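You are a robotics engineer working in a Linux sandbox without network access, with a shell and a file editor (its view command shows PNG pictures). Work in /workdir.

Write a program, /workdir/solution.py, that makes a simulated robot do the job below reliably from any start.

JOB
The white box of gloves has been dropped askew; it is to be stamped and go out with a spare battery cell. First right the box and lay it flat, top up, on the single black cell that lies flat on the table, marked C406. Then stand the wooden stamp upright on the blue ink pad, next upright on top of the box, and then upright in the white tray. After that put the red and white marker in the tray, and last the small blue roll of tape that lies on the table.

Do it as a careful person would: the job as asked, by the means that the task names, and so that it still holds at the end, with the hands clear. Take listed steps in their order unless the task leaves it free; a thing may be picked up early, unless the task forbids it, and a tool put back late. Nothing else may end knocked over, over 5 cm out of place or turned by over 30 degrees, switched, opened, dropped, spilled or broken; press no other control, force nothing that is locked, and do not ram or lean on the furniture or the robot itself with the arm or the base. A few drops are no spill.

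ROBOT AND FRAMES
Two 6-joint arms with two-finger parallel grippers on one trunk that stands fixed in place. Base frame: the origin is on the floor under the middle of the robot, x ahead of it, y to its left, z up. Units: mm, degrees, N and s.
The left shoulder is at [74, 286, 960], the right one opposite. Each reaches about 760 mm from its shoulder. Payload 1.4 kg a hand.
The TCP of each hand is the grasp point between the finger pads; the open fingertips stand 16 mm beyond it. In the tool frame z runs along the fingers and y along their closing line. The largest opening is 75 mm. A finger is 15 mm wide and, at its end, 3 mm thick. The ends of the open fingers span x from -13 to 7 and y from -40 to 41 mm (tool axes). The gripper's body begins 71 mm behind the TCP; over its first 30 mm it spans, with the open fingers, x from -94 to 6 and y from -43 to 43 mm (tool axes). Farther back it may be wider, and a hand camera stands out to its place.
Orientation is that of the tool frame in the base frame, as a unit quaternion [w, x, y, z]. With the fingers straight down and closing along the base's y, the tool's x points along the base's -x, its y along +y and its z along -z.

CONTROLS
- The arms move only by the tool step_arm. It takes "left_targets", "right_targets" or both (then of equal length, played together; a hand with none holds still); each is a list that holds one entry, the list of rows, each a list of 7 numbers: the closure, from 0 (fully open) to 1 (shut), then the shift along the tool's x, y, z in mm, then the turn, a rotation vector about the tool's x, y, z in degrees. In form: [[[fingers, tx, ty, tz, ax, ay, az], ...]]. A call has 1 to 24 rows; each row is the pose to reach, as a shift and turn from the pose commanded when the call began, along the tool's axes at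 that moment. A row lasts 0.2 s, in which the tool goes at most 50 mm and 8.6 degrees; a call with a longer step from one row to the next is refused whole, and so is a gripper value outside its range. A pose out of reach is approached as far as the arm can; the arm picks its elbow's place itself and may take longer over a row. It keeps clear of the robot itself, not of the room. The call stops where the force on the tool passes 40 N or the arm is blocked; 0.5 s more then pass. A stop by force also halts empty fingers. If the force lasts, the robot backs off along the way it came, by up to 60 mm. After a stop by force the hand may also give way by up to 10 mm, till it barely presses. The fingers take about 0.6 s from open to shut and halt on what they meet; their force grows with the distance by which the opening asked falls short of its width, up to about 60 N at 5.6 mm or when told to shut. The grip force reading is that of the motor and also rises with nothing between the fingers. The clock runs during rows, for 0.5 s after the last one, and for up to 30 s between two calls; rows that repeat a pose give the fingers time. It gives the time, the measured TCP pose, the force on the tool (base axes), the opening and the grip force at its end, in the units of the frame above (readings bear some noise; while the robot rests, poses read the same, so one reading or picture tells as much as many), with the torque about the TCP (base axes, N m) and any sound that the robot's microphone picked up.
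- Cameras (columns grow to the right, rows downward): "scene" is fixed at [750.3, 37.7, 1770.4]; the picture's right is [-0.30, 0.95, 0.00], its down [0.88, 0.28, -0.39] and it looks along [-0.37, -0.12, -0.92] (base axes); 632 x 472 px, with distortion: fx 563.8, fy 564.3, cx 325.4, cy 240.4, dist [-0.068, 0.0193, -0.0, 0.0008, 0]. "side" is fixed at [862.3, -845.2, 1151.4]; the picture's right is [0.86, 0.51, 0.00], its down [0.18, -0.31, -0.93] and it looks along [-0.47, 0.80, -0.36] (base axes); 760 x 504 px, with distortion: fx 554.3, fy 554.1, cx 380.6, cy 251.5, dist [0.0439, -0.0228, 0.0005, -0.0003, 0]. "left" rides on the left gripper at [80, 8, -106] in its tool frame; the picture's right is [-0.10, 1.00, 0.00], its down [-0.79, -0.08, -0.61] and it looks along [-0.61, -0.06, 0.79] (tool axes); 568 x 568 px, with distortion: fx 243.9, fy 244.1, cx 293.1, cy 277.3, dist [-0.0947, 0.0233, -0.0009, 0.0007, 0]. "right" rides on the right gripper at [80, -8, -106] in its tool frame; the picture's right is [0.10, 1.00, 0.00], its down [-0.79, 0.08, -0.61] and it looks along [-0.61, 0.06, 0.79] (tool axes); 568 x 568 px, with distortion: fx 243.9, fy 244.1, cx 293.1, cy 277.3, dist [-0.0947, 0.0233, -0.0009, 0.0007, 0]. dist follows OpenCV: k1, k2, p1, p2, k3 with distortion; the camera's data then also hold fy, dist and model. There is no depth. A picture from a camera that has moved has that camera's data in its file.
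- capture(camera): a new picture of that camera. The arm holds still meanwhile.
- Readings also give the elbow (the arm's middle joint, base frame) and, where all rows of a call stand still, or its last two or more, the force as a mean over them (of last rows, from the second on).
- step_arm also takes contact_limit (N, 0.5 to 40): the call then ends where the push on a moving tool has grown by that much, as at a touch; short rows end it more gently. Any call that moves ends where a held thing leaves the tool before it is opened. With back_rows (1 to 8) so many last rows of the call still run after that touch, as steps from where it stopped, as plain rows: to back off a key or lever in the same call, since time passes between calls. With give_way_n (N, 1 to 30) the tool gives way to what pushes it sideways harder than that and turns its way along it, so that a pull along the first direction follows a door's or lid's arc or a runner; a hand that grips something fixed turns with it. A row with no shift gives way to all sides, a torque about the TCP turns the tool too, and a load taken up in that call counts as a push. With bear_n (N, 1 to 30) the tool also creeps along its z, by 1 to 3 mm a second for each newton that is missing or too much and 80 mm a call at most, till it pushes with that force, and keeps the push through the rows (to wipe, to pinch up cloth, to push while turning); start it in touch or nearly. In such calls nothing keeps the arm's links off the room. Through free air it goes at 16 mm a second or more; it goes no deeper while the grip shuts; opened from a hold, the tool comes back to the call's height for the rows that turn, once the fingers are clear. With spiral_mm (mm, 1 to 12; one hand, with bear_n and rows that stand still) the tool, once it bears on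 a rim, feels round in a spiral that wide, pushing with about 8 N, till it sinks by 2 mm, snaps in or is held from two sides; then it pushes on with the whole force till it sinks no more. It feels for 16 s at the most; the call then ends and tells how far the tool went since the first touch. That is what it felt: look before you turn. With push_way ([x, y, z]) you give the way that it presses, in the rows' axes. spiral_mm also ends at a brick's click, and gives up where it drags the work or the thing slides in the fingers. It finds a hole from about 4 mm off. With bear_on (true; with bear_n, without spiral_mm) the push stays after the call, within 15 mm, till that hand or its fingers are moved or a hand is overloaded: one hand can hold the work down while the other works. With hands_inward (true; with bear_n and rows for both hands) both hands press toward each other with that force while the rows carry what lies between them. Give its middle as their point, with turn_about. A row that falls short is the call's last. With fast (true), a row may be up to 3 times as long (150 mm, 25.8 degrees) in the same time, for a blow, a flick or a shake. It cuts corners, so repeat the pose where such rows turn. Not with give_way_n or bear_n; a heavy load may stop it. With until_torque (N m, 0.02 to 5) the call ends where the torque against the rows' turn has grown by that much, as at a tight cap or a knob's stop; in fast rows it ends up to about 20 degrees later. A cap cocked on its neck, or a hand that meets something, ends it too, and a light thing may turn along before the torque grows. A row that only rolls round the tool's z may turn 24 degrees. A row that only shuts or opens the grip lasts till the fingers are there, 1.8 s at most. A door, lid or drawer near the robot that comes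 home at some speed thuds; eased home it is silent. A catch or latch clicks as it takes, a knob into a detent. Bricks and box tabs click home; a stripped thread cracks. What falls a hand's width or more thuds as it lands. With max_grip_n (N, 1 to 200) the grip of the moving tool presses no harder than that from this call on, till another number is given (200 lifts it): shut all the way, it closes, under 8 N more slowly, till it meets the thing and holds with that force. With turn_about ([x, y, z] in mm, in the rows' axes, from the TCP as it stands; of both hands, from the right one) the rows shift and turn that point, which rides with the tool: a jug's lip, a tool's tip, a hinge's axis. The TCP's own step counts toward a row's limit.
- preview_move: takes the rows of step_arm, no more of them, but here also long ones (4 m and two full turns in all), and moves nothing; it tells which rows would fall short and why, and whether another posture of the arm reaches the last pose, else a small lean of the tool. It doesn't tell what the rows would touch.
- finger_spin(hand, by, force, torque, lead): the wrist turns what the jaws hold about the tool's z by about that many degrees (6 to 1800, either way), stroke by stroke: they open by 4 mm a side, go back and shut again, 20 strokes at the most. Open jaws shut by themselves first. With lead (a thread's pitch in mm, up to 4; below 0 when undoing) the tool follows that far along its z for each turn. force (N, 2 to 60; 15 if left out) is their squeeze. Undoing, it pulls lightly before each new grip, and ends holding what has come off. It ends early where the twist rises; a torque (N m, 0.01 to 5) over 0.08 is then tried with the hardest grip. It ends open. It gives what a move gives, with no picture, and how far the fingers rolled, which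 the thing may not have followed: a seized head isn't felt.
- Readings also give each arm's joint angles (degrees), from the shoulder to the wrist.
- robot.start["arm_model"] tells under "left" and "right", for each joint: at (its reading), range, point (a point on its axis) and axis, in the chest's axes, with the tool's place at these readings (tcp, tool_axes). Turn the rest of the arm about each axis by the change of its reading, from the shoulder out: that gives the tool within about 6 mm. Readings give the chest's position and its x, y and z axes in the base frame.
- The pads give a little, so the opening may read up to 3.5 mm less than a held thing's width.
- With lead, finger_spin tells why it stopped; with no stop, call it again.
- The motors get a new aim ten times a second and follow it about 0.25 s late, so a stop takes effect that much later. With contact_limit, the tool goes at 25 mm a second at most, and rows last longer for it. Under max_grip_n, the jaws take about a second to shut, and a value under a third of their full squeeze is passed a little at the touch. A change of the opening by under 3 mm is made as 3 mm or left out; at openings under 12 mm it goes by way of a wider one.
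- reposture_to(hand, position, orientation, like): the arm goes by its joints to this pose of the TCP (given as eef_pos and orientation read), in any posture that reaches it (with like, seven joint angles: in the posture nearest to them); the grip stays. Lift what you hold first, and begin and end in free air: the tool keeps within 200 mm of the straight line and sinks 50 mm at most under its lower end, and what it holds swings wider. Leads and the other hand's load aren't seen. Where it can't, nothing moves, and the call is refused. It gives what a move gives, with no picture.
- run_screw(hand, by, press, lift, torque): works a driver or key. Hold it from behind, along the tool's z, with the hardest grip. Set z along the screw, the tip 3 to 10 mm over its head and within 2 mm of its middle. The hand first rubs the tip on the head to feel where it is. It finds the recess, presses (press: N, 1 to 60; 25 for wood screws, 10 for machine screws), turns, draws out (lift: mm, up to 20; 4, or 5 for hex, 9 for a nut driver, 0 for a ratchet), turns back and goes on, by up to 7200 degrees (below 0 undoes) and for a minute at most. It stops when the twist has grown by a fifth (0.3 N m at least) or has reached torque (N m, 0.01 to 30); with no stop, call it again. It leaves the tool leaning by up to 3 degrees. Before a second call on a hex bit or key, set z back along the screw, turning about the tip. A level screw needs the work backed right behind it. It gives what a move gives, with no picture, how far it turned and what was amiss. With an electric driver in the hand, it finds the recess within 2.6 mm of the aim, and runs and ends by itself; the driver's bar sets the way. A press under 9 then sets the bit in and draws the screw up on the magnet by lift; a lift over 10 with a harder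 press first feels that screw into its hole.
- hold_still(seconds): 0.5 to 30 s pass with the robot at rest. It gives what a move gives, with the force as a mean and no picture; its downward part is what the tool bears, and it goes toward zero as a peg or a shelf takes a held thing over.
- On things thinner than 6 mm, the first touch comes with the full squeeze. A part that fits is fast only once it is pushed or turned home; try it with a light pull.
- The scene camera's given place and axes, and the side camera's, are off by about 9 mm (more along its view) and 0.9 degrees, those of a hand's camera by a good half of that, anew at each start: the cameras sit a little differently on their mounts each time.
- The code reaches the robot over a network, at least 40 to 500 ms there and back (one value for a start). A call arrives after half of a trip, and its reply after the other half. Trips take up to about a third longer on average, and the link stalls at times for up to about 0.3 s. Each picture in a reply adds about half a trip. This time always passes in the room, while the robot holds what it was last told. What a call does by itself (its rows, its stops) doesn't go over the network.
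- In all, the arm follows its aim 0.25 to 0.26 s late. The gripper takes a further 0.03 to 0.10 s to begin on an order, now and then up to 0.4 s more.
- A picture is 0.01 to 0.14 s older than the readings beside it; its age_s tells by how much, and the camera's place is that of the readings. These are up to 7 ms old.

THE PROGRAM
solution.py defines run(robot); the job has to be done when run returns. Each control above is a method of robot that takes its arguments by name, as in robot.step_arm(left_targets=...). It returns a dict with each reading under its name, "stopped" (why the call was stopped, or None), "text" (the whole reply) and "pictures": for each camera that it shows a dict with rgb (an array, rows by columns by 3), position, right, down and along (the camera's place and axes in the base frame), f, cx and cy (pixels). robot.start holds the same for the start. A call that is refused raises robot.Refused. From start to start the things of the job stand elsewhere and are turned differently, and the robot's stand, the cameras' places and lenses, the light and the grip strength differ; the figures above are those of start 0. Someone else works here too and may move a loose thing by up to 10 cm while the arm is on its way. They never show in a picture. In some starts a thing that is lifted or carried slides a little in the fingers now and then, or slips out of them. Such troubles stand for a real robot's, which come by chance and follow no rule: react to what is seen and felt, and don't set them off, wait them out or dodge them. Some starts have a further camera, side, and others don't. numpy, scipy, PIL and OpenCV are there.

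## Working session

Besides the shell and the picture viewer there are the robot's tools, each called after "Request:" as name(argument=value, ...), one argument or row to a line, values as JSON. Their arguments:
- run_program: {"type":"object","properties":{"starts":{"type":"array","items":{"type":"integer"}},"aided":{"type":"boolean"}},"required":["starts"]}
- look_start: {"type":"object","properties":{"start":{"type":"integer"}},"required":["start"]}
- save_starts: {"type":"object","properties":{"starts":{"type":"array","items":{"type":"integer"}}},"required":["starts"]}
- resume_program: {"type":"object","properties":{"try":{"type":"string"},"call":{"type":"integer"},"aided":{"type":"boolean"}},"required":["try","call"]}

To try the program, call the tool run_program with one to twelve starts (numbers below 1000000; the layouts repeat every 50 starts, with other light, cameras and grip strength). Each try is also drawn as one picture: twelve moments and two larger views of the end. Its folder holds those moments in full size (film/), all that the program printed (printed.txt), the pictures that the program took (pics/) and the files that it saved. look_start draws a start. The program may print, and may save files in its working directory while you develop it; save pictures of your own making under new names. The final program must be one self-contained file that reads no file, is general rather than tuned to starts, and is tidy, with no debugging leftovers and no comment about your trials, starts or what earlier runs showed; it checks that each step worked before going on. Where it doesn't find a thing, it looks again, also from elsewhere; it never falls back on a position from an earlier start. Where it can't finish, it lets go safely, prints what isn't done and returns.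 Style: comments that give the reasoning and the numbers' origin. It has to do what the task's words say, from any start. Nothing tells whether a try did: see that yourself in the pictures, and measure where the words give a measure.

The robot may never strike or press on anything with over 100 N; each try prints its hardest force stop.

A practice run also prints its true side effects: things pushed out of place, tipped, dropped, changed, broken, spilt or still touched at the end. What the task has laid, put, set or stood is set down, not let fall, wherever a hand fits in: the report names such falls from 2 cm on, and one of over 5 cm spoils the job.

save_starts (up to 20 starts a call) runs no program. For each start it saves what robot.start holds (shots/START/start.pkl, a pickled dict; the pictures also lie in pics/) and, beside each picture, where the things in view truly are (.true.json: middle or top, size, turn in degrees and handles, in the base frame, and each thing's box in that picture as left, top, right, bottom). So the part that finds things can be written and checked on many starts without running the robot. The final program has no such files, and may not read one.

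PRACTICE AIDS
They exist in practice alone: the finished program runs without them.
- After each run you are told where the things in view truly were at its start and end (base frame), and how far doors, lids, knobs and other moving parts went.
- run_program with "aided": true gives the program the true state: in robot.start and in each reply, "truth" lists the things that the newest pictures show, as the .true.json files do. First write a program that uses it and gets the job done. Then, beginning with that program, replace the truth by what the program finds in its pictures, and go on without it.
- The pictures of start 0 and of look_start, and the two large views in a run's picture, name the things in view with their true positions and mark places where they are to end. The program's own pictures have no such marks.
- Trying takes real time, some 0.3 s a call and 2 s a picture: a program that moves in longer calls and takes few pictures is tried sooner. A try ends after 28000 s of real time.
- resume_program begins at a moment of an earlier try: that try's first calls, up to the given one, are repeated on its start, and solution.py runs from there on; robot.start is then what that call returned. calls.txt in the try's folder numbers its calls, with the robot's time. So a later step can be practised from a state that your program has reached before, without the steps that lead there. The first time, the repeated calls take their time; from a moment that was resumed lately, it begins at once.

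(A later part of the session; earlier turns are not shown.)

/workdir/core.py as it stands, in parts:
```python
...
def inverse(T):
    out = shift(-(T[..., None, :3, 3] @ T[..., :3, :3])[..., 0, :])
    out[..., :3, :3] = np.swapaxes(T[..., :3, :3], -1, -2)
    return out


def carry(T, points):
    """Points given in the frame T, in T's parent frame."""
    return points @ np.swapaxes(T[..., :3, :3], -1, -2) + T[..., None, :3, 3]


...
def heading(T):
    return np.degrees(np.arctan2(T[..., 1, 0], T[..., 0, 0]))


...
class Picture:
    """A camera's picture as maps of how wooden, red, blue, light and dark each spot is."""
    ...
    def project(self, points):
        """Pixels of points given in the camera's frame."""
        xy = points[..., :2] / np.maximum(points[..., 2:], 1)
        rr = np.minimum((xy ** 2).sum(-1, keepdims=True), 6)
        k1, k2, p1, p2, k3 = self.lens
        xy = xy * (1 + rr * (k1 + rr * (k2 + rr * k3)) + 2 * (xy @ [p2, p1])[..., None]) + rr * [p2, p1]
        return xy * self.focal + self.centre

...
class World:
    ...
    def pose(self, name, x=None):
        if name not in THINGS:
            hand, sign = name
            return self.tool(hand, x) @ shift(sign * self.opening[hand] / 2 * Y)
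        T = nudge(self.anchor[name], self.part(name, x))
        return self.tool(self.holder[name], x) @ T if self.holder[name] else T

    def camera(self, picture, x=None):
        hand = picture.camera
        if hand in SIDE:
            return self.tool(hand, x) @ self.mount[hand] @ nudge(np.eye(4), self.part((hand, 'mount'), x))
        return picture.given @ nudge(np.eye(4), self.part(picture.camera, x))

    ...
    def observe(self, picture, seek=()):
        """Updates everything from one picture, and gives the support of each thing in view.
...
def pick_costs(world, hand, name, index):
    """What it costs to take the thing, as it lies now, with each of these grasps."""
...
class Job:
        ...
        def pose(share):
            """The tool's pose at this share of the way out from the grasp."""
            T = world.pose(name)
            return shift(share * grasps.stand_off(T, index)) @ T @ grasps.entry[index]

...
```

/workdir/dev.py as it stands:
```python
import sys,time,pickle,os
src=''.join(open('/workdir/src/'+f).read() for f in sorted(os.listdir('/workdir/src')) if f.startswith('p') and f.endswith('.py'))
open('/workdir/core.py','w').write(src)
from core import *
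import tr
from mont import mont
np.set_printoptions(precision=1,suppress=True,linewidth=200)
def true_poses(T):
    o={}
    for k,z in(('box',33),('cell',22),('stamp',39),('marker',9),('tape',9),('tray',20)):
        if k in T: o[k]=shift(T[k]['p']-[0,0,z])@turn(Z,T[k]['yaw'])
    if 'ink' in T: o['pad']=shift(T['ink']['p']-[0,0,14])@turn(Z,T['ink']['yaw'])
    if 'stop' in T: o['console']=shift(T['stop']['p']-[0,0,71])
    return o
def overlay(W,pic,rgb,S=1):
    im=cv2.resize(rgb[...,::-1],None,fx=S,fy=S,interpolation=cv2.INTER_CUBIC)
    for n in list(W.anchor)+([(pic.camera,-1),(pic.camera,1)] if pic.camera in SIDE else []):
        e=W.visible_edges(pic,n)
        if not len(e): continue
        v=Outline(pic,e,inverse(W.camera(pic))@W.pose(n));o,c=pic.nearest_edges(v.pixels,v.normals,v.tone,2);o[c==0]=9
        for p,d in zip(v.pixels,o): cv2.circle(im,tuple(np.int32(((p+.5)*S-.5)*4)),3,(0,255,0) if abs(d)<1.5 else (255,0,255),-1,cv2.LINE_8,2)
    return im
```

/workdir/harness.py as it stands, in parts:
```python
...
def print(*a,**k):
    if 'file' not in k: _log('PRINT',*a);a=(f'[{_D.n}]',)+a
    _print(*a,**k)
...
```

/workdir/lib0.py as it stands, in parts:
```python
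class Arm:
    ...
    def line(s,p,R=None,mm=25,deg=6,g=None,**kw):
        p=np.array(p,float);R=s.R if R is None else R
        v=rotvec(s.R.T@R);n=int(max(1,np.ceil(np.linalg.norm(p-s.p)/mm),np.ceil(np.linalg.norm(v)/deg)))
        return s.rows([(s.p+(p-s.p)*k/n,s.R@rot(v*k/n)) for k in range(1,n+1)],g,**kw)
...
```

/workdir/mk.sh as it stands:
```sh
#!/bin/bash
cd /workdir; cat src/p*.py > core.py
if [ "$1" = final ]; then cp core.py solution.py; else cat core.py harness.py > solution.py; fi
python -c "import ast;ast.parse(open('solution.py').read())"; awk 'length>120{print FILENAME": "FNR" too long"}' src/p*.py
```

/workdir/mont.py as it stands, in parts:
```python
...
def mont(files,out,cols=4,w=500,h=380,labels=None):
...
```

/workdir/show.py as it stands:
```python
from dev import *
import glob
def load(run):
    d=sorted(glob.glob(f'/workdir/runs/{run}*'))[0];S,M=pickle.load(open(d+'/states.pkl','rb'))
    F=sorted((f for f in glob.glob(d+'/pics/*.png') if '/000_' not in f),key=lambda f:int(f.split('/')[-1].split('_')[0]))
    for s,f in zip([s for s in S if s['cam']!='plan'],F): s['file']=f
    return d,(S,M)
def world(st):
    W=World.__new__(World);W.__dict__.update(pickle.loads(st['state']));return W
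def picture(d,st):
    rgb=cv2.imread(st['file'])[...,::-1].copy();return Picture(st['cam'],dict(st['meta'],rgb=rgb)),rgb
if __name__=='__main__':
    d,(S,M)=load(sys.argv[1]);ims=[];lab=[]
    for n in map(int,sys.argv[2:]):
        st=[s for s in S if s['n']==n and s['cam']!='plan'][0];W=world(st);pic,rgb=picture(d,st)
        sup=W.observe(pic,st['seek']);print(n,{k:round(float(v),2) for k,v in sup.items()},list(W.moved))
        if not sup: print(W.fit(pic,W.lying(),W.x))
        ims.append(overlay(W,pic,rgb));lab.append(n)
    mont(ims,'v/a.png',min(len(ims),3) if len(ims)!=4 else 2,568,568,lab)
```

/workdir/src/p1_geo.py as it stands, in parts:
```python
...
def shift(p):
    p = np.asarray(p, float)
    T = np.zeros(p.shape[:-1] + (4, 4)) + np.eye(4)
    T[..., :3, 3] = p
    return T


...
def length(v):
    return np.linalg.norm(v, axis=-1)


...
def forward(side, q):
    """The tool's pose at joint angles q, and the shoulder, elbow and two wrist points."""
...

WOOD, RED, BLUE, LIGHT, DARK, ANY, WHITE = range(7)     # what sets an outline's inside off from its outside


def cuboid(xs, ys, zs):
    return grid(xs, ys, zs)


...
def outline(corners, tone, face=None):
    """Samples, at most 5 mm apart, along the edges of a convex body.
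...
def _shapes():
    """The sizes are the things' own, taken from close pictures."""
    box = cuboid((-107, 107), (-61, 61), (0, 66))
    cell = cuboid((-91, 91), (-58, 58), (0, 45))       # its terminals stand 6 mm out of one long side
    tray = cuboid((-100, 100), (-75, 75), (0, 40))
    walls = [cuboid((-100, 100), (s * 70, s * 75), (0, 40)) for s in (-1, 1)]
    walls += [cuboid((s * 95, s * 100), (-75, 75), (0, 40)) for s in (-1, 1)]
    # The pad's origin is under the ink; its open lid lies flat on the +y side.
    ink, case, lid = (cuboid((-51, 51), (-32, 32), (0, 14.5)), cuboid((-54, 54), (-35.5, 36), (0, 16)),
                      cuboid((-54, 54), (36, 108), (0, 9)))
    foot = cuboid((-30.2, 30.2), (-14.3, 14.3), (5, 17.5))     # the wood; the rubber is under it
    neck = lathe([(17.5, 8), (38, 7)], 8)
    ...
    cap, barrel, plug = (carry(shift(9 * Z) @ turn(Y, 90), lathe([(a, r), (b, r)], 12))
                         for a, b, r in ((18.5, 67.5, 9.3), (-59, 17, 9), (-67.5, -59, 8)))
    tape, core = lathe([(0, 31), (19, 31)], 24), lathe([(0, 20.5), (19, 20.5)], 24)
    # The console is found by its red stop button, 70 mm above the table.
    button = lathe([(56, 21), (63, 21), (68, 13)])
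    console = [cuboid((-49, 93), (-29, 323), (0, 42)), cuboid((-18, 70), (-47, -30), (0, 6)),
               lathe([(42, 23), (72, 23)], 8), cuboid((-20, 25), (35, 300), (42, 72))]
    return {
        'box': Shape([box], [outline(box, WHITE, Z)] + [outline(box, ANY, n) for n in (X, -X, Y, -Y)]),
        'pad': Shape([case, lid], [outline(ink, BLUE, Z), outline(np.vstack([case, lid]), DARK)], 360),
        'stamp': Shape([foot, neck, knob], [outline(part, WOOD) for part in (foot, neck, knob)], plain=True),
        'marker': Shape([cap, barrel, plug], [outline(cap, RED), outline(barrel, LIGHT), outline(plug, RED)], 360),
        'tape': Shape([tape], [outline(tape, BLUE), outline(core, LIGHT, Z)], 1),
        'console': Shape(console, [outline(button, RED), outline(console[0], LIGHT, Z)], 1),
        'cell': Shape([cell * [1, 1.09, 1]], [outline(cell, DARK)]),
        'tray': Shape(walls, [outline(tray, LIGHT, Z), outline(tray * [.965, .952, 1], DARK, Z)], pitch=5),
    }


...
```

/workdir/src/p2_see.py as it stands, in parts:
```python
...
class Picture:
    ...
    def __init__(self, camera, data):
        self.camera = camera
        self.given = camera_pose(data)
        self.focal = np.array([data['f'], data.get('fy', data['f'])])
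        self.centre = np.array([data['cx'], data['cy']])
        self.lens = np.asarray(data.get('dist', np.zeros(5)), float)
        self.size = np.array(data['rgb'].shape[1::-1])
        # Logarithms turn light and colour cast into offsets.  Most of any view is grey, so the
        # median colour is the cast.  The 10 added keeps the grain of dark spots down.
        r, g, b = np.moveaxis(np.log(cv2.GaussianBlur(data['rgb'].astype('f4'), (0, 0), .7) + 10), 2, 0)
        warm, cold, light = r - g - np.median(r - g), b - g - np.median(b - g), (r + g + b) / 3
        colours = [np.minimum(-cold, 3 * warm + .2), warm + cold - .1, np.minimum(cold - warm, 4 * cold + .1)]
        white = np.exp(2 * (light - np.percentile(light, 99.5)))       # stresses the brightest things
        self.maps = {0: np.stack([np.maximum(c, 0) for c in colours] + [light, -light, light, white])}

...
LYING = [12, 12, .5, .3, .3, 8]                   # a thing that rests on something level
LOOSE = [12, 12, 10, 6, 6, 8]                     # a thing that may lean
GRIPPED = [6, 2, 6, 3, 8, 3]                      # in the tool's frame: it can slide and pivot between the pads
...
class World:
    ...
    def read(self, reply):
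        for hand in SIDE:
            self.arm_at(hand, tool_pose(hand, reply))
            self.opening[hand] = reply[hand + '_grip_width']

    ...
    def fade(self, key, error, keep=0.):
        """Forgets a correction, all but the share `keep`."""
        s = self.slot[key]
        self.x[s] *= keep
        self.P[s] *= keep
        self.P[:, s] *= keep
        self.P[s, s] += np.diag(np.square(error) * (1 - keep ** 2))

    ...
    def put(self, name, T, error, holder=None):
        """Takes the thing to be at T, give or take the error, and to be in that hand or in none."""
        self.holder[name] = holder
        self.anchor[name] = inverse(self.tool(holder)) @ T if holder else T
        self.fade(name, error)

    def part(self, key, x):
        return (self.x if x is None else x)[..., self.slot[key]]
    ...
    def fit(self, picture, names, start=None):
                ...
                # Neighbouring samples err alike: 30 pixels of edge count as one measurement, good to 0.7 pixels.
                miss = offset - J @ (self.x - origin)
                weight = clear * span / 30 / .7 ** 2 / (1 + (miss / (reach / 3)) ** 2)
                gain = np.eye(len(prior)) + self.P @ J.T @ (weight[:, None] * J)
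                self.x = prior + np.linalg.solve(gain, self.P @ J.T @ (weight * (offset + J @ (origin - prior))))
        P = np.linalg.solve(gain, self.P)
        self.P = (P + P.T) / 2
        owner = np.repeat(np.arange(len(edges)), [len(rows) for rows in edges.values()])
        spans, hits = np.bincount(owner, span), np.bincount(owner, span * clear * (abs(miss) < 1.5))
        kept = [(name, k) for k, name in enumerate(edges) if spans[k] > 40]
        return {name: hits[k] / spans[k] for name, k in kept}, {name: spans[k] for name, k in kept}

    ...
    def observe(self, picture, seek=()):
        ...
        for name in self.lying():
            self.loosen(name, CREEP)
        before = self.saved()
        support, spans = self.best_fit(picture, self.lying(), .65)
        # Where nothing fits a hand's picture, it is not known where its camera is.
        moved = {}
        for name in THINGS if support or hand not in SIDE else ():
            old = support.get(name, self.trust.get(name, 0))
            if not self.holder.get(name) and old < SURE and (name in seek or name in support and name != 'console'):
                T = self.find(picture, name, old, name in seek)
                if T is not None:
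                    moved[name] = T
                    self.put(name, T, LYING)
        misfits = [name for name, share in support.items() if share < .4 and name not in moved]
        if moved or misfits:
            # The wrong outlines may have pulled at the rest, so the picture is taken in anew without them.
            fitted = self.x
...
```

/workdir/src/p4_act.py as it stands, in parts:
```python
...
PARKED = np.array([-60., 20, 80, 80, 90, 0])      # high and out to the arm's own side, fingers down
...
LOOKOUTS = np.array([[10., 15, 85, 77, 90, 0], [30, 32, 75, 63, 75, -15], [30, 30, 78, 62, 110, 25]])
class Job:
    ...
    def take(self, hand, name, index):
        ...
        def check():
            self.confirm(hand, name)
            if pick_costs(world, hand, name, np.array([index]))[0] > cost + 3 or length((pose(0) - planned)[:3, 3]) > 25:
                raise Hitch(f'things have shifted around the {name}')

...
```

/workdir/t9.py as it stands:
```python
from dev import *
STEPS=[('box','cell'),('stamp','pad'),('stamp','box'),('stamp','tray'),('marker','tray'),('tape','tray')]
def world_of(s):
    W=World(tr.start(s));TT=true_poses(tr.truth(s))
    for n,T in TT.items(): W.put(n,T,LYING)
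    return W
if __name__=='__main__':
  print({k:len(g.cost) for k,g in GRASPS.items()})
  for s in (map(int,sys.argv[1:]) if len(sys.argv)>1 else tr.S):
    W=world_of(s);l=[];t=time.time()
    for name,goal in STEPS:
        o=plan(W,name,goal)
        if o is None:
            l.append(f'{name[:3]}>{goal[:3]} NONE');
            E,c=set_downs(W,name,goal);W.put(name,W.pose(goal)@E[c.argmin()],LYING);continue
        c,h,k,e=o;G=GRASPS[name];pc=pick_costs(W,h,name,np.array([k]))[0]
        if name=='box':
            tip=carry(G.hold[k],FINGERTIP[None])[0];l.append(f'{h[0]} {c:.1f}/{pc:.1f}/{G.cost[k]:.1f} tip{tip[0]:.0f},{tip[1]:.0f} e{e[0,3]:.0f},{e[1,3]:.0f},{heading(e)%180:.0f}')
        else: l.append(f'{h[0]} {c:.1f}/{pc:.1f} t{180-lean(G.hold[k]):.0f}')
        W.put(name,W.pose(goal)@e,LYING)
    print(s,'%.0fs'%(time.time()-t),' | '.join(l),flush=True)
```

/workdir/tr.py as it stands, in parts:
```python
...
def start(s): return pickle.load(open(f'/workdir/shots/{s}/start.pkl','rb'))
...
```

View /workdir/v/a.png

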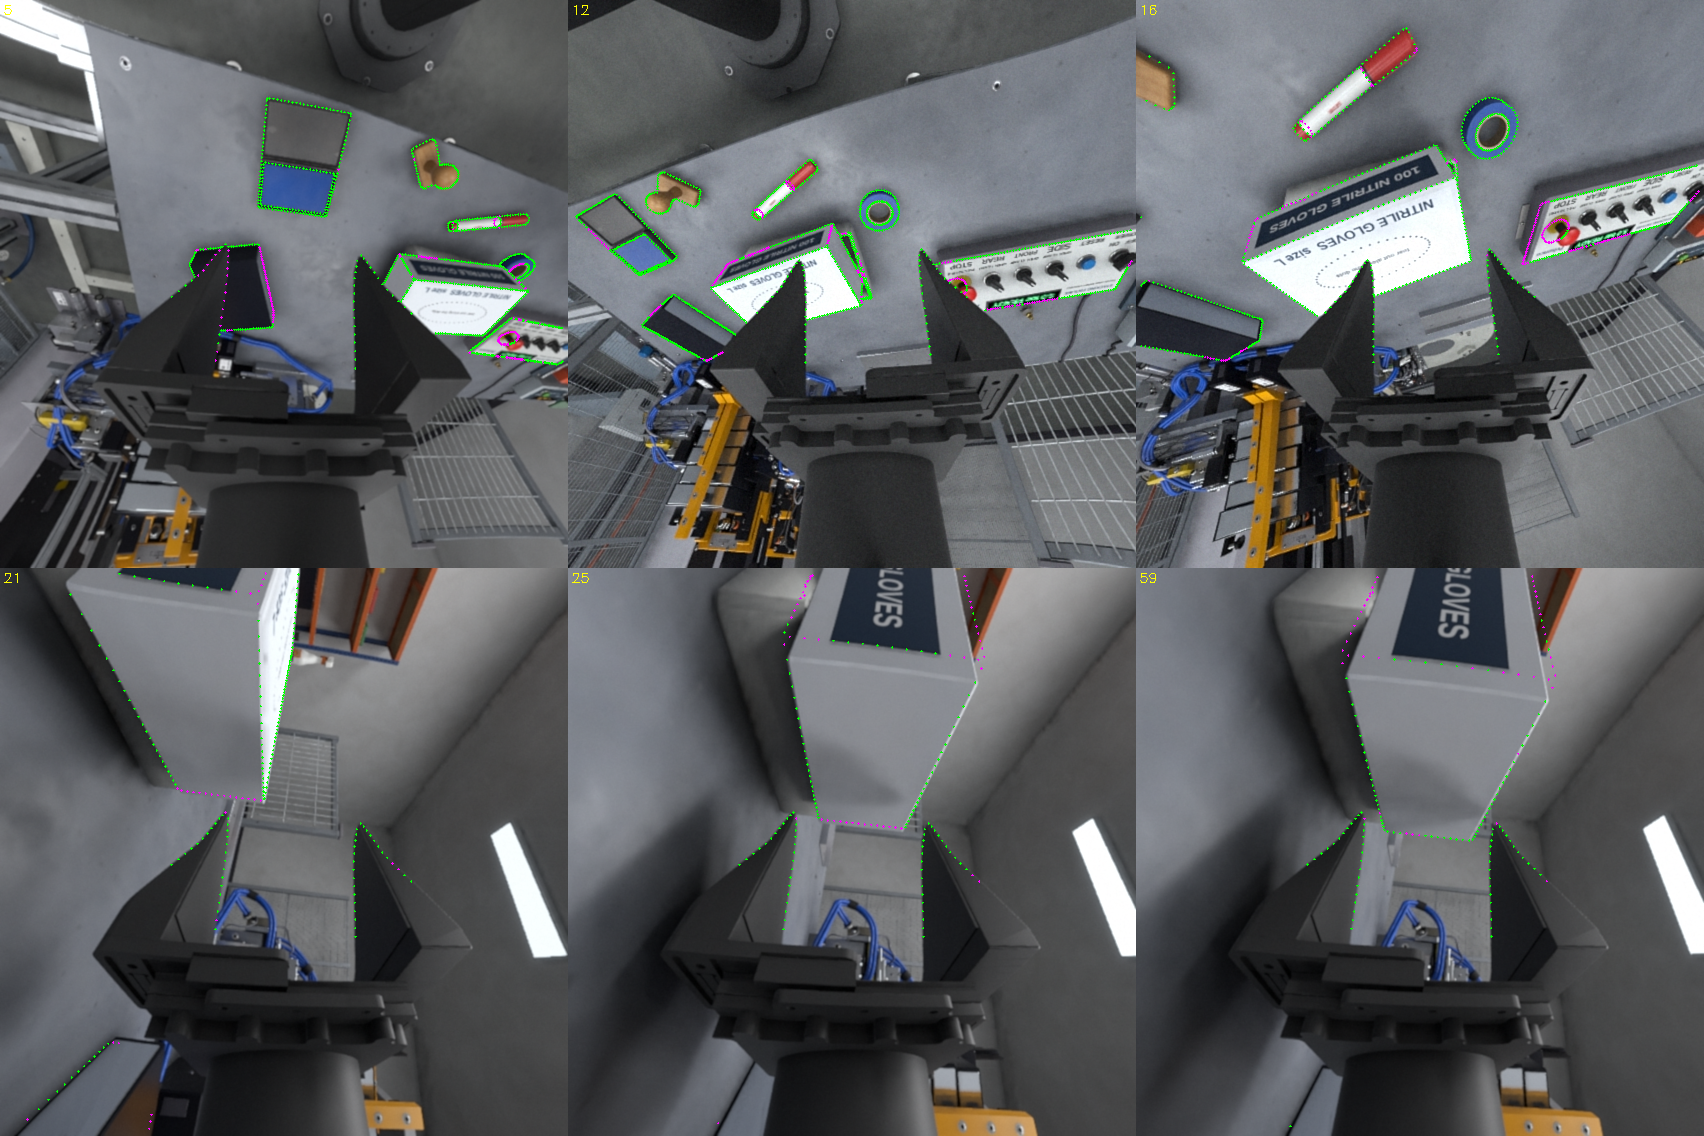

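```bash
cd /workdir && export OMP_NUM_THREADS=1 && cat > unwarp.py <<'EOF'
from show import *
def face(W,pic,rgb,name,origin,ex,ey,w,h,S=3):
    u,v=np.meshgrid(np.arange(-w,w,1/S),np.arange(h[1],h[0],-1/S));P=np.array(origin)+u[...,None]*ex+v[...,None]*ey
    px=pic.project(carry(inverse(W.camera(pic))@W.pose(name),P.reshape(-1,3))).reshape(*u.shape,2).astype('f4')
    im=cv2.remap(rgb[...,::-1].copy(),px[...,0],px[...,1],cv2.INTER_CUBIC)
    for x in range(-int(w//10)*10,w,10): cv2.line(im,(int((x+w)*S),0),(int((x+w)*S),8 if x%50 else 16),(0,255,255),1)
    for y in range(0,h[1],10): cv2.line(im,(0,int((h[1]-y)*S)),(8,int((h[1]-y)*S)),(0,255,255),1)
    return im
if __name__=='__main__':
    d,(S,M)=load('008');ims=[]
    for n in (16,14,31):
        st=[s for s in S if s['n']==n and s['cam']!='plan'][0];W=world(st);pic,rgb=picture(d,st);W.observe(pic,[])
        sg=np.sign(carry(inverse(W.pose('box')),W.camera(pic)[None,:3,3])[0,1]);print(n,sg,heading(W.pose('box')))
        im=face(W,pic,rgb,'box',(0,61*sg,0),-sg*X,Z,120,(-10,76));ims.append(im)
        g=im[...,1].astype(float);r=g[60:200].mean(0);c=g[:,100:140].mean(1)
        dr=np.convolve(np.diff(r),np.ones(5),'same');dc=np.convolve(np.diff(c),np.ones(5),'same')
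        print(' x',(np.argmin(dr[50:110])+50.5)/3-120,(np.argmax(dr[610:670])+610.5)/3-120,'z',76-(np.argmin(dc[48:90])+48.5)/3,76-(np.argmax(dc[170:215])+170.5)/3)
    from t9 import world_of
    for s in (3,7,12):
        W=world_of(s);stt=tr.start(s);pic=Picture('scene',stt['pictures']['scene']);W.observe(pic,[])
        sg=np.sign(carry(inverse(W.pose('box')),W.camera(pic)[None,:3,3])[0,1]);print(s,sg,heading(W.pose('box')))
        ims.append(face(W,pic,stt['pictures']['scene']['rgb'],'box',(0,61*sg,0),-sg*X,Z,120,(-10,76)))
    mont(ims,'v/a.png',2,720,258)
EOF
python unwarp.py
```

```text
16 1.0 97.32201739951851
 x -95.16666666666667 95.83333333333334 z 52.5 12.833333333333336
14 1.0 97.22250142129724
 x -94.5 96.5 z 52.16666666666667 12.833333333333336
31 -1.0 97.18069293768286
 x -85.16666666666666 103.16666666666666 z 59.83333333333333 19.166666666666664
3 1.0 -82.53984281201771
7 1.0 -82.85083010442516
12 -1.0 -82.83952820820438
```

View /workdir/v/a.png

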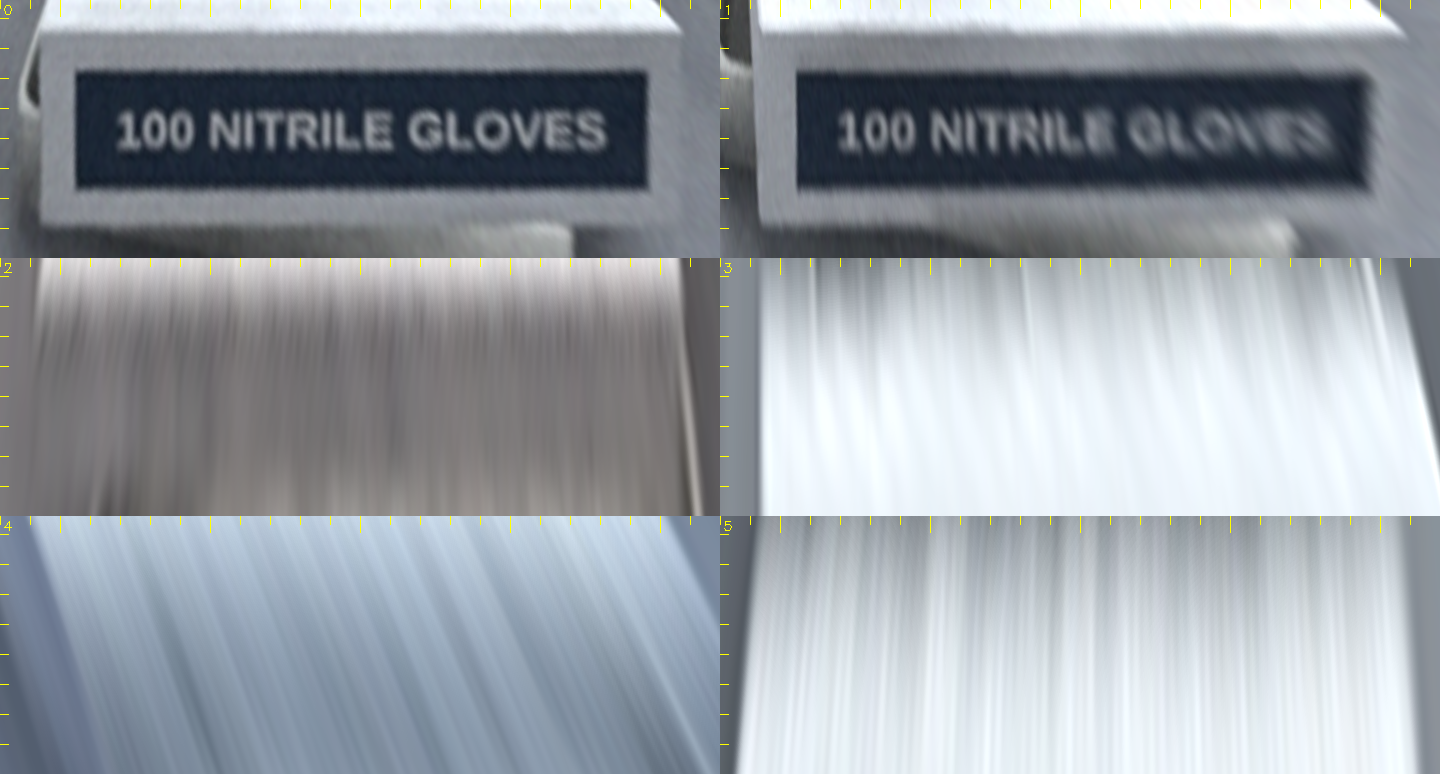

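```bash
cd /workdir && export OMP_NUM_THREADS=1 && python - <<'EOF'
from unwarp import *
from t9 import world_of
ims=[]
for s in tr.S:
    stt=tr.start(s)
    if 'side' not in stt['pictures']: continue
    W=world_of(s);pic=Picture('side',stt['pictures']['side']);e=carry(inverse(W.pose('box')),W.camera(pic)[None,:3,3])[0]
    if abs(e[1])>330 and len(ims)<6:
        W.observe(pic,[]);sg=np.sign(e[1]);print(s,e)
        ims.append(face(W,pic,stt['pictures']['side']['rgb'],'box',(0,61*sg,0),-sg*X,Z,120,(-10,76),2))
mont(ims,'v/a.png',3,480,172)
EOF
```

```text
1 [-335.6  658.6  436. ]
4 [-1140.4  -347.    585.7]
6 [-1093.3  -499.7   537.2]
10 [-42.5 759.5 548.8]
11 [1037.7 -826.4  434.7]
12 [-839.6 -355.5  401.9]
```

View /workdir/v/a.png

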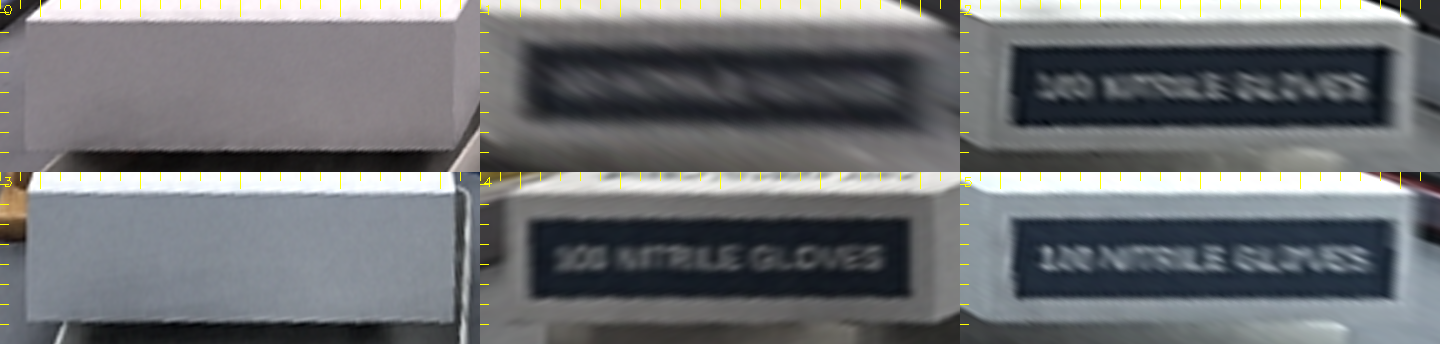

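```bash
cd /workdir && python - <<'EOF'
p='src/p1_geo.py';s=open(p).read()
s=s.replace('''WOOD, RED, BLUE, LIGHT, DARK, ANY, WHITE = range(7)     # what sets an outline's inside off from its outside
''','''# What sets an outline's inside off from its outside.  An outline that is MAYBE_DARK may also be missing.
WOOD, RED, BLUE, LIGHT, DARK, ANY, WHITE, MAYBE_DARK = range(8)
''')
s=s.replace('''    cell = cuboid((-91, 91)''','''    label = cuboid((-95.5, 95.5), (-61, 61), (13, 52.6))      # printed on one of its long sides
    cell = cuboid((-91, 91)''')
s=s.replace("[outline(box, WHITE, Z)] + [outline(box, ANY, n) for n in (X, -X, Y, -Y)]),","[outline(box, WHITE, Z), outline(box, ANY)]\n                     + [outline(label, MAYBE_DARK, face) for face in (Y, -Y)]),")
s=s.replace("[outline(cell, DARK)]),","[outline(cell, DARK), outline(cell, MAYBE_DARK, Z)]),")
open(p,'w').write(s)
p='src/p2_see.py';s=open(p).read()
s=s.replace("[light, -light, light, white])","[light, -light, light, white, -light])")
s=s.replace('''        spans, hits = np.bincount(owner, span), np.bincount(owner, span * clear * (abs(miss) < 1.5))
''','''        hit = span * clear * (abs(miss) < 1.5)
        spans, hits = np.bincount(owner, np.where(tone == MAYBE_DARK, hit, span)), np.bincount(owner, hit)
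''')
s=s.replace("(name in seek or name in support and name != 'console')","(name in seek or name in support)")
s=s.replace('''        self.fade(name, error)

''','''        self.fade(name, BOLTED if name == 'console' else error)

''')
s=s.replace('''LOOSE = [''','''BOLTED = [12, 12, .5, .3, .3, 1.5]                # the console is square with the table, which the robot faces
LOOSE = [''')
open(p,'w').write(s)
p='src/p4_act.py';s=open(p).read()
import re
s=re.sub(r'LOOKOUTS = .*','LOOKOUTS = np.array([[5., 8, 85, 70, 90, 0], [25, 25, 78, 55, 72, -20], [35, 22, 80, 58, 112, 25]])',s)
s=s.replace('''            if pick_costs(world, hand, name, np.array([index]))[0] > cost + 3 or length((pose(0) - planned)[:3, 3]) > 25:
''','''            strayed = length((pose(0) - planned)[:3, 3])
            if strayed > 25 or pick_costs(world, hand, name, np.array([index]))[0] > cost + 3:
''')
open(p,'w').write(s)
EOF
./mk.sh; export OMP_NUM_THREADS=1; python show.py 008 5 12 21 25 40 59;  python - <<'EOF'
from dev import *
for q in [PARKED,*LOOKOUTS]:
    T=forward(1,q)[0];C=T@shift([80,-8,-106]);print(q,T[:3,3],C[:3,3],(T[:3,:3]@[-.61,.06,.79]*100))
EOF
```

```text
5 {'box': 0.95, 'pad': 0.99, 'stamp': 0.96, 'marker': 0.88, 'tape': 0.81, 'cell': 0.65, 'console': 0.68} ['console']
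12 {'box': 0.9, 'pad': 0.93, 'stamp': 1.0, 'marker': 0.82, 'tape': 1.0, 'cell': 0.92, 'tray': 0.74, 'console': 0.72} []
21 {'box': 0.93, 'cell': 0.88} []
25 {'box': 0.92} []
40 {'box': 0.92} []
59 {'box': 0.87} []
[-60.  20.  80.  80.  90.   0.] [ 219.  -575.4  984.3] [ 172.1 -510.1 1090.3] [ 35.7 -49.8 -79. ]
[ 5.  8. 85. 70. 90.  0.] [ 391.5 -271.  1025.9] [ 285.1 -288.3 1103.8] [ 80.6  13.1 -57.7]
[ 25.  25.  78.  55.  72. -20.] [437.8 -82.9 967.6] [ 374.2 -185.3 1023.9] [ 48.2  77.2 -41.4]
[ 35.  22.  80.  58. 112.  25.] [424.9 -99.5 977.9] [ 304.9 -105.  1035. ] [ 90.7   4.3 -41.9]
```

Request:
run_program(
  starts=[1],
  aided=true,
)

```text
start 1: the program ran to its end; ended at 574 s after 285 calls; force stops 0; side effects: none; picture: runs/009_start1/film.png
truly, at the start (base frame, mm): sealed box of gloves middle [507.0, 81.0, 793.0], turned -83.0 degrees; battery cell middle [633.0, -285.0, 742.0], turned -159.0 degrees; rubber stamp middle [324.0, -53.0, 759.0], turned 45.0 degrees; ink top [410.0, -225.0, 734.0], turned 96.0 degrees; white counting tray top [528.0, 101.0, 723.0], turned -90.0 degrees; marker pen middle [376.0, 112.0, 729.0], turned 112.0 degrees; white counting tray middle [528.0, 101.0, 740.0], turned -90.0 degrees; insulating tape middle [443.0, 251.0, 729.0], turned 12.0 degrees; ink pad middle [374.0, -229.0, 728.0], turned 96.0 degrees; red stop button middle [601.0, 368.0, 791.0], slid to 0.0 (shut 0.0, open 8.0)
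truly, at the end (base frame, mm): sealed box of gloves middle [633.0, -288.0, 798.0], turned -108.0 degrees; battery cell middle [633.0, -285.0, 742.0], turned -159.0 degrees; rubber stamp middle [499.0, 43.0, 763.0], turned 91.0 degrees; ink top [410.0, -225.0, 734.0], turned 96.0 degrees; white counting tray top [525.0, 102.0, 723.0], turned -89.0 degrees; marker pen middle [535.0, 103.0, 733.0], turned -91.0 degrees; white counting tray middle [525.0, 102.0, 740.0], turned -89.0 degrees; insulating tape middle [546.0, 167.0, 744.0], turned 169.0 degrees
truly, parts that move: red stop button slides from 0 (shut) to 8 (open) mm: 0 at the start, 0 to 0 on the way, 0 at the end; side clamp switch turns from 0 (shut) to 90 (open) degrees: 0 at the start, 0 to 0 on the way, 0 at the end; blue reset button slides from 0 (shut) to 4 (open) mm: -0 at the start, -0 to -0 on the way, -0 at the end; console power switch turns from 0 (shut) to 90 (open) degrees: 90 at the start, 90 to 90 on the way, 90 at the end; front clamp switch turns from 0 (shut) to 90 (open) degrees: 0 at the start, 0 to 0 on the way, 0 at the end; rear clamp switch turns from 0 (shut) to 90 (open) degrees: 0 at the start, 0 to 0 on the way, 0 at the end; tall yellow clamp slides from 0 (shut) to 20 (open) mm: 0 at the start, 0 to 0 on the way, 0 at the end; short yellow clamp slides from 0 (shut) to 20 (open) mm: 0 at the start, 0 to 0 on the way, 0 at the end
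[242] Trying again: the tape is not where it was.
[257] Trying again: the tape is not where it was.
[268] Trying again: the tape is not where it was.
[279] Trying again: the tape is not where it was.
[285] Not done: the tape on the tray, and the steps after it.
[285] end t 573 cpu 114
```

```bash
cd /workdir && cut -c1-200 runs/009_start1/log.txt | head -130
```

```text
[3] look scene 4.2s box96 pad100 sta100 mar95 tap100 cel87 tra93 MOVED ['box', 'pad', 'stamp', 'marker', 'tape', 'cell', 'tray'] d 0.0 0.0 err cel4
[5] look right 1.0s box96 pad99 sta79 mar85 tap63 cel81  d 14.1 0.8 err cel4
[7] look right 0.9s box92 sta81 mar84 tap82 cel70  d 4.7 0.6 err 
[9] look right 0.5s box95 pad99 mar90 cel93  d 2.5 0.6 err 
[13] look left 0.8s box91 pad100 sta99 mar80 tap100 cel94 tra78 con62 MOVED ['console'] d 10.2 2.0 err con22
[15] look left 0.5s box94 pad95 sta92 mar88 cel97 tra84  d 5.3 0.5 err con22
[17] look left 0.7s box97 pad100 sta75 mar81 tap100 cel95 tra68 con48  d 1.5 0.5 err con22
[19] PLAN box cell 1.6s (3.8, 'right', 2788, array([-86.,  -1.,  33.]), array([ 0., -6.]), 50)
[24] look right 0.4s box87 cel85  d 6.1 1.1 err 
[26]  bring 2 miss [ 0.3  1.  -0.8] 0.3 z 794
[27] look right 0.4s box98  d 1.0 0.2 err con22
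[31]  bring 4 miss [-0.3  0.6 -1. ] 0.3 z 794
[32] look right 0.3s box96  d 0.9 0.1 err con22
[33]  bring 1 miss [-0.8 -0.6 -0.6] 0.3 z 794
[34] look right 0.4s box93  d 0.5 0.1 err con22
[38]  bring 4 miss [0.9 1.7 2.6] 0.4 z 794
[39] look right 1.6s box91 tra23  d 2.8 0.1 err con22
[42]  bring 2 miss [-3.4  0.9 -3.9] 1.3 z 848
[43] look right 3.0s cel90 tra53 box86  d 1.4 0.4 err box4 con22 held box (array([502.,  87., 844.]), -82.0, 2) est tilt 2 w 64.4
[47] look scene 0.6s pad100 sta100 mar95 tap100 cel74 tra97 box97  d 0.0 0.0 err cel453 held box (array([ 633., -284.,  869.]), -108.0, 3) est tilt 3 w 64.4
[48] look right 0.6s cel94 box86  d 0.4 0.4 err cel453 held box (array([ 633., -284.,  869.]), -108.0, 3) est tilt 3 w 64.4
[50]  bring 2 miss [ 0.7 -0.3  1. ] 0.5 z 843
[51] look right 0.8s cel97 box95  d 1.2 0.2 err cel453 held box (array([ 636., -289.,  842.]), -108.0, 0) est tilt 0 w 64.4
[52]  bring 1 miss [-0.5  0.5 -2. ] 1.2 z 816
[53] look right 0.5s cel97 box92  d 0.4 0.1 err cel432 held box (array([ 634., -288.,  813.]), -108.0, 1) est tilt 1 w 64.4
[55]  bring 2 miss [ 1.2 -0.4  0.8] 0.6 z 808
[57] look right 0.7s cel100 box93  d 2.1 2.7 err cel432 held box (array([ 633., -288.,  800.]), -108.0, 2) est tilt 4 w 64.4
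[59]  bring 1 miss [-0.5  3.7 -2.4] 0.6 z 796
[60] look right 0.5s box97 cel72  d 3.6 1.0 err cel411
[60] PLAN stamp pad 0.3s (0.3, 'right', 2, array([-4.4,  0. , 42.7]), array([0., 0.]), 0)
[66] look right 1.9s box96 pad99 sta100 mar87 cel89 tra51 con56  d 2.0 0.5 err 
[70]  bring 4 miss [ 0.6  0.4 -1.9] 0.1 z 824
[71] look right 2.3s box97 pad86 sta97 mar84 tra55 con17  d 1.0 0.2 err 
[73]  bring 2 miss [-1.7 -0.6 -0.3] 0.3 z 800
[74] look right 2.3s pad76 sta99 mar90 tra53 con15  d 1.4 0.2 err 
[78]  bring 4 miss [ 0.4  0.3 -1.7] 0.1 z 780
[79] look right 3.1s pad75 sta98 mar92 tra41 con4  d 1.0 0.2 err 
[82]  bring 2 miss [ 0.  -0.3 -0.1] 0.1 z 835
[83] look right 1.8s box99 pad86 mar75 cel100 tra59 con21 sta94  d 0.7 0.2 err  held stamp (array([324., -54., 816.]), 44.0, 1) est tilt 2 w 29.2
[85] look right 2.4s box89 pad86 mar71 cel98 tra48 con29 sta86  d 2.6 0.3 err  held stamp (array([ 411., -225.,  836.]), 96.0, 3) est tilt 1 w 29.2
[86]  bring 1 miss [3.5 0.1 3.1] 0.5 z 838
[87] look right 2.3s box84 pad94 mar71 cel100 tra49 con38 sta84  d 0.9 0.1 err  held stamp (array([ 412., -225.,  821.]), 96.0, 3) est tilt 1 w 29.2
[88]  bring 1 miss [-0.6  0.8  0.4] 0.5 z 811
[89] look right 2.8s box71 pad92 mar71 cel100 tra42 con35 sta88  d 1.8 0.2 err  held stamp (array([ 408., -226.,  792.]), 96.0, 3) est tilt 1 w 29.2
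[90]  bring 1 miss [-0.9  0.  -1.1] 0.4 z 803
[92] look right 2.5s pad90 mar55 cel100 tra53 con46 sta71  d 0.6 0.1 err  held stamp (array([ 409., -225.,  774.]), 97.0, 2) est tilt 0 w 29.2
[94]  bring 1 miss [-2.6  0.3 -8. ] 0.9 z 857
[95] look right 3.0s box82 pad91 sta93 mar70 tap72 cel99 tra56 con3  d 0.9 0.2 err 
[95] PLAN stamp box 0.3s (0.6, 'right', 180, array([ 4. , -2.3, 42.7]), array([0., 0.]), -30)
[98] look right 2.4s box95 pad87 sta68 mar68 tap69 cel99 tra53 con71  d 1.8 0.2 err 
[101]  bring 3 miss [0.5 0.  0.2] 0.3 z 837
[102] look right 2.3s box94 pad85 sta65 mar66 cel100 tra48 con53  d 1.2 0.2 err 
[105]  bring 3 miss [ 1.3 -0.3 -1.4] 0.2 z 813
[106] look right 2.6s box94 pad82 sta59 mar68 cel98 tra44 con44  d 1.3 0.2 err 
[110]  bring 4 miss [-0.7  0.5 -2.3] 0.4 z 793
[111] look right 3.0s box95 pad69 sta70 mar56 cel98 tra34 con40  d 2.0 0.1 err 
[114]  bring 2 miss [0.3 0.4 1.2] 0.1 z 848
[115] look right 2.3s box94 pad80 mar65 tap51 cel100 tra37 sta75  d 2.1 0.2 err sta4 held stamp (array([ 409., -223.,  831.]), 96.0, 0) est tilt 0 w 29.0
[118] look right 0.6s box94 sta68  d 2.3 0.6 err sta6 cel479 held stamp (array([ 630., -287.,  939.]), 43.0, 2) est tilt 2 w 29.0
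[119]  bring 1 miss [ 0.6  0.6 -0.5] 1.1 z 934
[120] look right 1.2s box94 tra83 con70 sta65  d 0.5 0.3 err sta7 cel398 held stamp (array([ 630., -289.,  916.]), 56.0, 1) est tilt 1 w 29.0
[122]  bring 2 miss [-1.1 -0.4 -1.9] 0.4 z 908
[123] look right 1.5s box96 cel94 tra75 con74 sta64  d 0.6 0.1 err sta8 cel453 held stamp (array([ 627., -290.,  888.]), 57.0, 0) est tilt 1 w 29.0
[126]  bring 3 miss [-1.  -0.3 -0.4] 0.2 z 901
[128] look right 0.9s box96 cel94 tra76 con71 sta65  d 0.4 0.1 err sta9 cel453 held stamp (array([ 627., -291.,  880.]), 57.0, 2) est tilt 1 w 29.0
[130]  bring 1 miss [ 0.2 -1.6  1.7] 0.2 z 961
[131] look right 1.2s box93 sta61 tra77 con71  d 2.0 0.2 err cel479
[131] PLAN stamp tray 0.4s (0.8, 'right', 180, array([ 4. , -2.3, 42.7]), array([-56.,  24.]), 0)
[134] look right 0.4s box97 sta78 tra84 con73  d 2.6 0.2 err cel410
[138]  bring 4 miss [ 1.  -0.3  2.8] 0.2 z 934
[139] look right 0.8s box94 sta55 tra81 con75  d 1.1 0.4 err cel398
[143]  bring 4 miss [-1.4  0.3 -5.7] 0.8 z 909
[144] look right 0.7s box95 sta54 cel94 tra78 con77  d 0.7 0.2 err cel452
[146]  bring 2 miss [ 0.4 -0.5 -0.2] 0.2 z 889
[147] look right 0.9s box96 sta55 cel95 tra80 con74  d 0.7 0.2 err cel452
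[150]  bring 2 miss [-0.7  0.8 -1.8] 0.8 z 944
[151] look right 1.2s box95 tra81 con73 sta68  d 1.5 0.2 err sta5 cel398 held stamp (array([ 629., -290.,  922.]), 56.0, 1) est tilt 2 w 29.0
[154] look right 1.6s mar67 tap76 tra70 con92 sta72  d 5.4 0.4 err sta7 con22 held stamp (array([502.,  37., 812.]), 91.0, 1) est tilt 1 w 29.0
[155]  bring 1 miss [ 0.4 -0.2  1.1] 0.2 z 829
[156] look right 1.7s mar66 tap72 tra69 con79 sta69  d 1.0 0.2 err sta7 con22 held stamp (array([500.,  40., 811.]), 90.0, 2) est tilt 1 w 29.0
[159]  bring 3 miss [ 0.  -0.4 -2.3] 0.5 z 802
[160] look right 1.5s mar66 tap67 tra75 con77 sta68  d 0.7 0.1 err sta6 con23 held stamp (array([501.,  39., 781.]), 90.0, 1) est tilt 1 w 29.0
[162]  bring 2 miss [-0.9 -0.4 -1.2] 0.2 z 794
[164] look right 2.4s mar68 tap62 tra66 con42 sta73  d 0.5 0.2 err sta6 con23 held stamp (array([501.,  42., 764.]), 91.0, 1) est tilt 0 w 29.0
[167]  bring 2 miss [-0.3  1.3  1.1] 0.2 z 844
[168] look right 1.6s sta74 mar66 tap83 tra70 con41  d 1.4 0.1 err con22
[168] PLAN marker tray 0.4s (1.5, 'left', 27, array([ 4.1, -0. ,  3.6]), array([ 0., -8.]), 180)
[173] look left 0.5s box92 pad22 sta85 mar90 tap100 tra89  d 4.0 0.2 err con23
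[174]  bring 1 miss [-0.9  0.7  2. ] 0.8 z 783
[175] look left 0.6s box99 sta66 mar79 tap100 tra75  d 1.0 0.1 err con23
[179]  bring 4 miss [ 2.4 -1.4  0.4] 0.3 z 758
[180] look left 0.7s box98 sta68 mar80 tap100 tra68  d 1.3 0.3 err con23
[182]  bring 2 miss [-0.2  0.3  0.2] 0.0 z 738
[183] look left 0.8s box97 sta90 mar75 tap100 cel100 tra60  d 1.1 0.1 err con23
[186]  bring 2 miss [ 0.1 -0.6 -0.9] 0.4 z 793
[187] look left 1.1s box97 sta68 tap100 tra80 mar73  d 1.1 0.2 err mar7 con23 held marker (array([376., 111., 782.]), 113.0, 3) est tilt 3 w 15.6
[190] look left 0.6s sta98 tap85 tra97 mar68  d 2.5 1.3 err mar7 con24 held marker (array([538.,  94., 810.]), -91.0, 2) est tilt 3 w 15.6
[191]  bring 1 miss [-1.4 -0.5 -2.7] 0.5 z 791
[192] look left 1.0s sta94 tap71 tra85 mar70  d 0.6 0.3 err mar7 con24 held marker (array([532., 101., 781.]), -90.0, 5) est tilt 2 w 15.6
[193]  bring 1 miss [ 0.3 -0.8  1.6] 0.3 z 764
[194] look left 0.9s sta91 tap90 tra72 con100 mar79  d 0.2 0.2 err mar6 con24 held marker (array([534., 101., 758.]), -90.0, 5) est tilt 2 w 15.6
[197]  bring 3 miss [-1.2  0.8 -1. ] 0.2 z 756
[199] look left 0.8s sta90 tap100 tra66 con96 mar81  d 1.6 0.2 err mar6 con23 held marker (array([538., 103., 745.]), -90.0, 6) est tilt 1 w 15.6
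[201]  bring 1 miss [ 1.8 -0.5 -1.1] 0.6 z 817
[202] look left 0.7s sta98 mar64 tap49 tra96  d 1.0 0.3 err con23
[202] PLAN tape tray 0.8s (3.3, 'left', 49, array([-1.2, -3.3,  4. ]), array([48., -8.]), 90)
[205] look left 0.8s sta72 mar82 tap100 tra98 con39  d 2.5 0.3 err con24
[209]  bring 4 miss [ 0.2  1.2 -1.6] 0.2 z 785
[210] look left 0.5s mar83 tap100 tra76 con32  d 0.9 0.3 err con24
[213]  bring 3 miss [-0.7  0.2 -1.3] 0.3 z 761
[214] look left 1.0s mar89 tap99 tra73 con18  d 0.9 0.1 err con24
[218]  bring 4 miss [-1.5  0.2 -1.3] 0.2 z 741
[219] look left 0.8s mar89 tap98 tra62 con100 MOVED ['console'] d 0.3 0.2 err con4
[222]  bring 2 miss [0.6 0.5 0.5] 0.4 z 796
[223] look left 1.0s mar72 tra77 con70 tap96  d 0.8 0.2 err con4 held tape (array([444., 252., 786.]), 13.0, 0) est tilt 1 w 60.7
[227] look left 1.0s box97 sta54 mar68 cel95 tra94 tap93  d 1.5 0.4 err con4 held tape (array([546., 150., 786.]), 176.0, 0) est tilt 1 w 60.7
[228]  bring 1 miss [ 1.1 -0.8  1.7] 0.4 z 789
[229] look left 0.7s box97 sta48 mar82 cel91 tra93 tap95  d 0.8 0.1 err con4 held tape (array([546., 151., 781.]), 176.0, 1) est tilt 0 w 60.7
[231]  bring 2 miss [-0.6  0.8 -0.9] 0.4 z 762
[232] look left 0.8s box93 sta38 mar39 cel99 tra80 tap89  d 1.1 0.2 err con4 held tape (array([545., 153., 752.]), 176.0, 1) est tilt 1 w 60.7
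[236]  bring 4 miss [ 4.4 -1.2  5. ] 1.0 z 754
[238] look left 1.3s box91 sta30 mar6 cel93 tra82 tap89  d 2.6 0.3 err mar4 con4 held tape (array([555., 150., 751.]), 176.0, 2) est tilt 2 w 60.7
[241]  bring 2 miss [ 0.2 -2.6 -0.8] 0.9 z 804
[242] look left 1.8s box98 pad16 sta59 mar52 tap9 cel84 tra93  d 3.7 0.4 err pad4 tap22 con5
[242] PRINT Trying again: the tape is not where it was.
[247] look scene 0.7s box100 pad100 sta99 mar84 tap94 cel84 tra99 MOVED ['tape'] d 0.0 0.0 err tap12
[247] PLAN tape tray 0.5s (4.1, 'left', 182, array([0.6, 3.4, 4. ]), array([48., -8.]), 90)
[252] look left 1.4s box89 pad65 sta84 mar72 tap59 cel13 tra95 MOVED ['tape'] d 1.8 0.1 err tap13 con5
[256]  bring 4 miss [-1.7  0.1 -0.8] 0.6 z 788
[257] look left 2.2s box100 sta71 mar60 tap31 cel33 tra79  d 3.1 0.2 err tap13 con5
```

```bash
cd /workdir && export OMP_NUM_THREADS=1 && python show.py 009 128 199 232 238 242 79 >/dev/null
```

```text
(no output)
```

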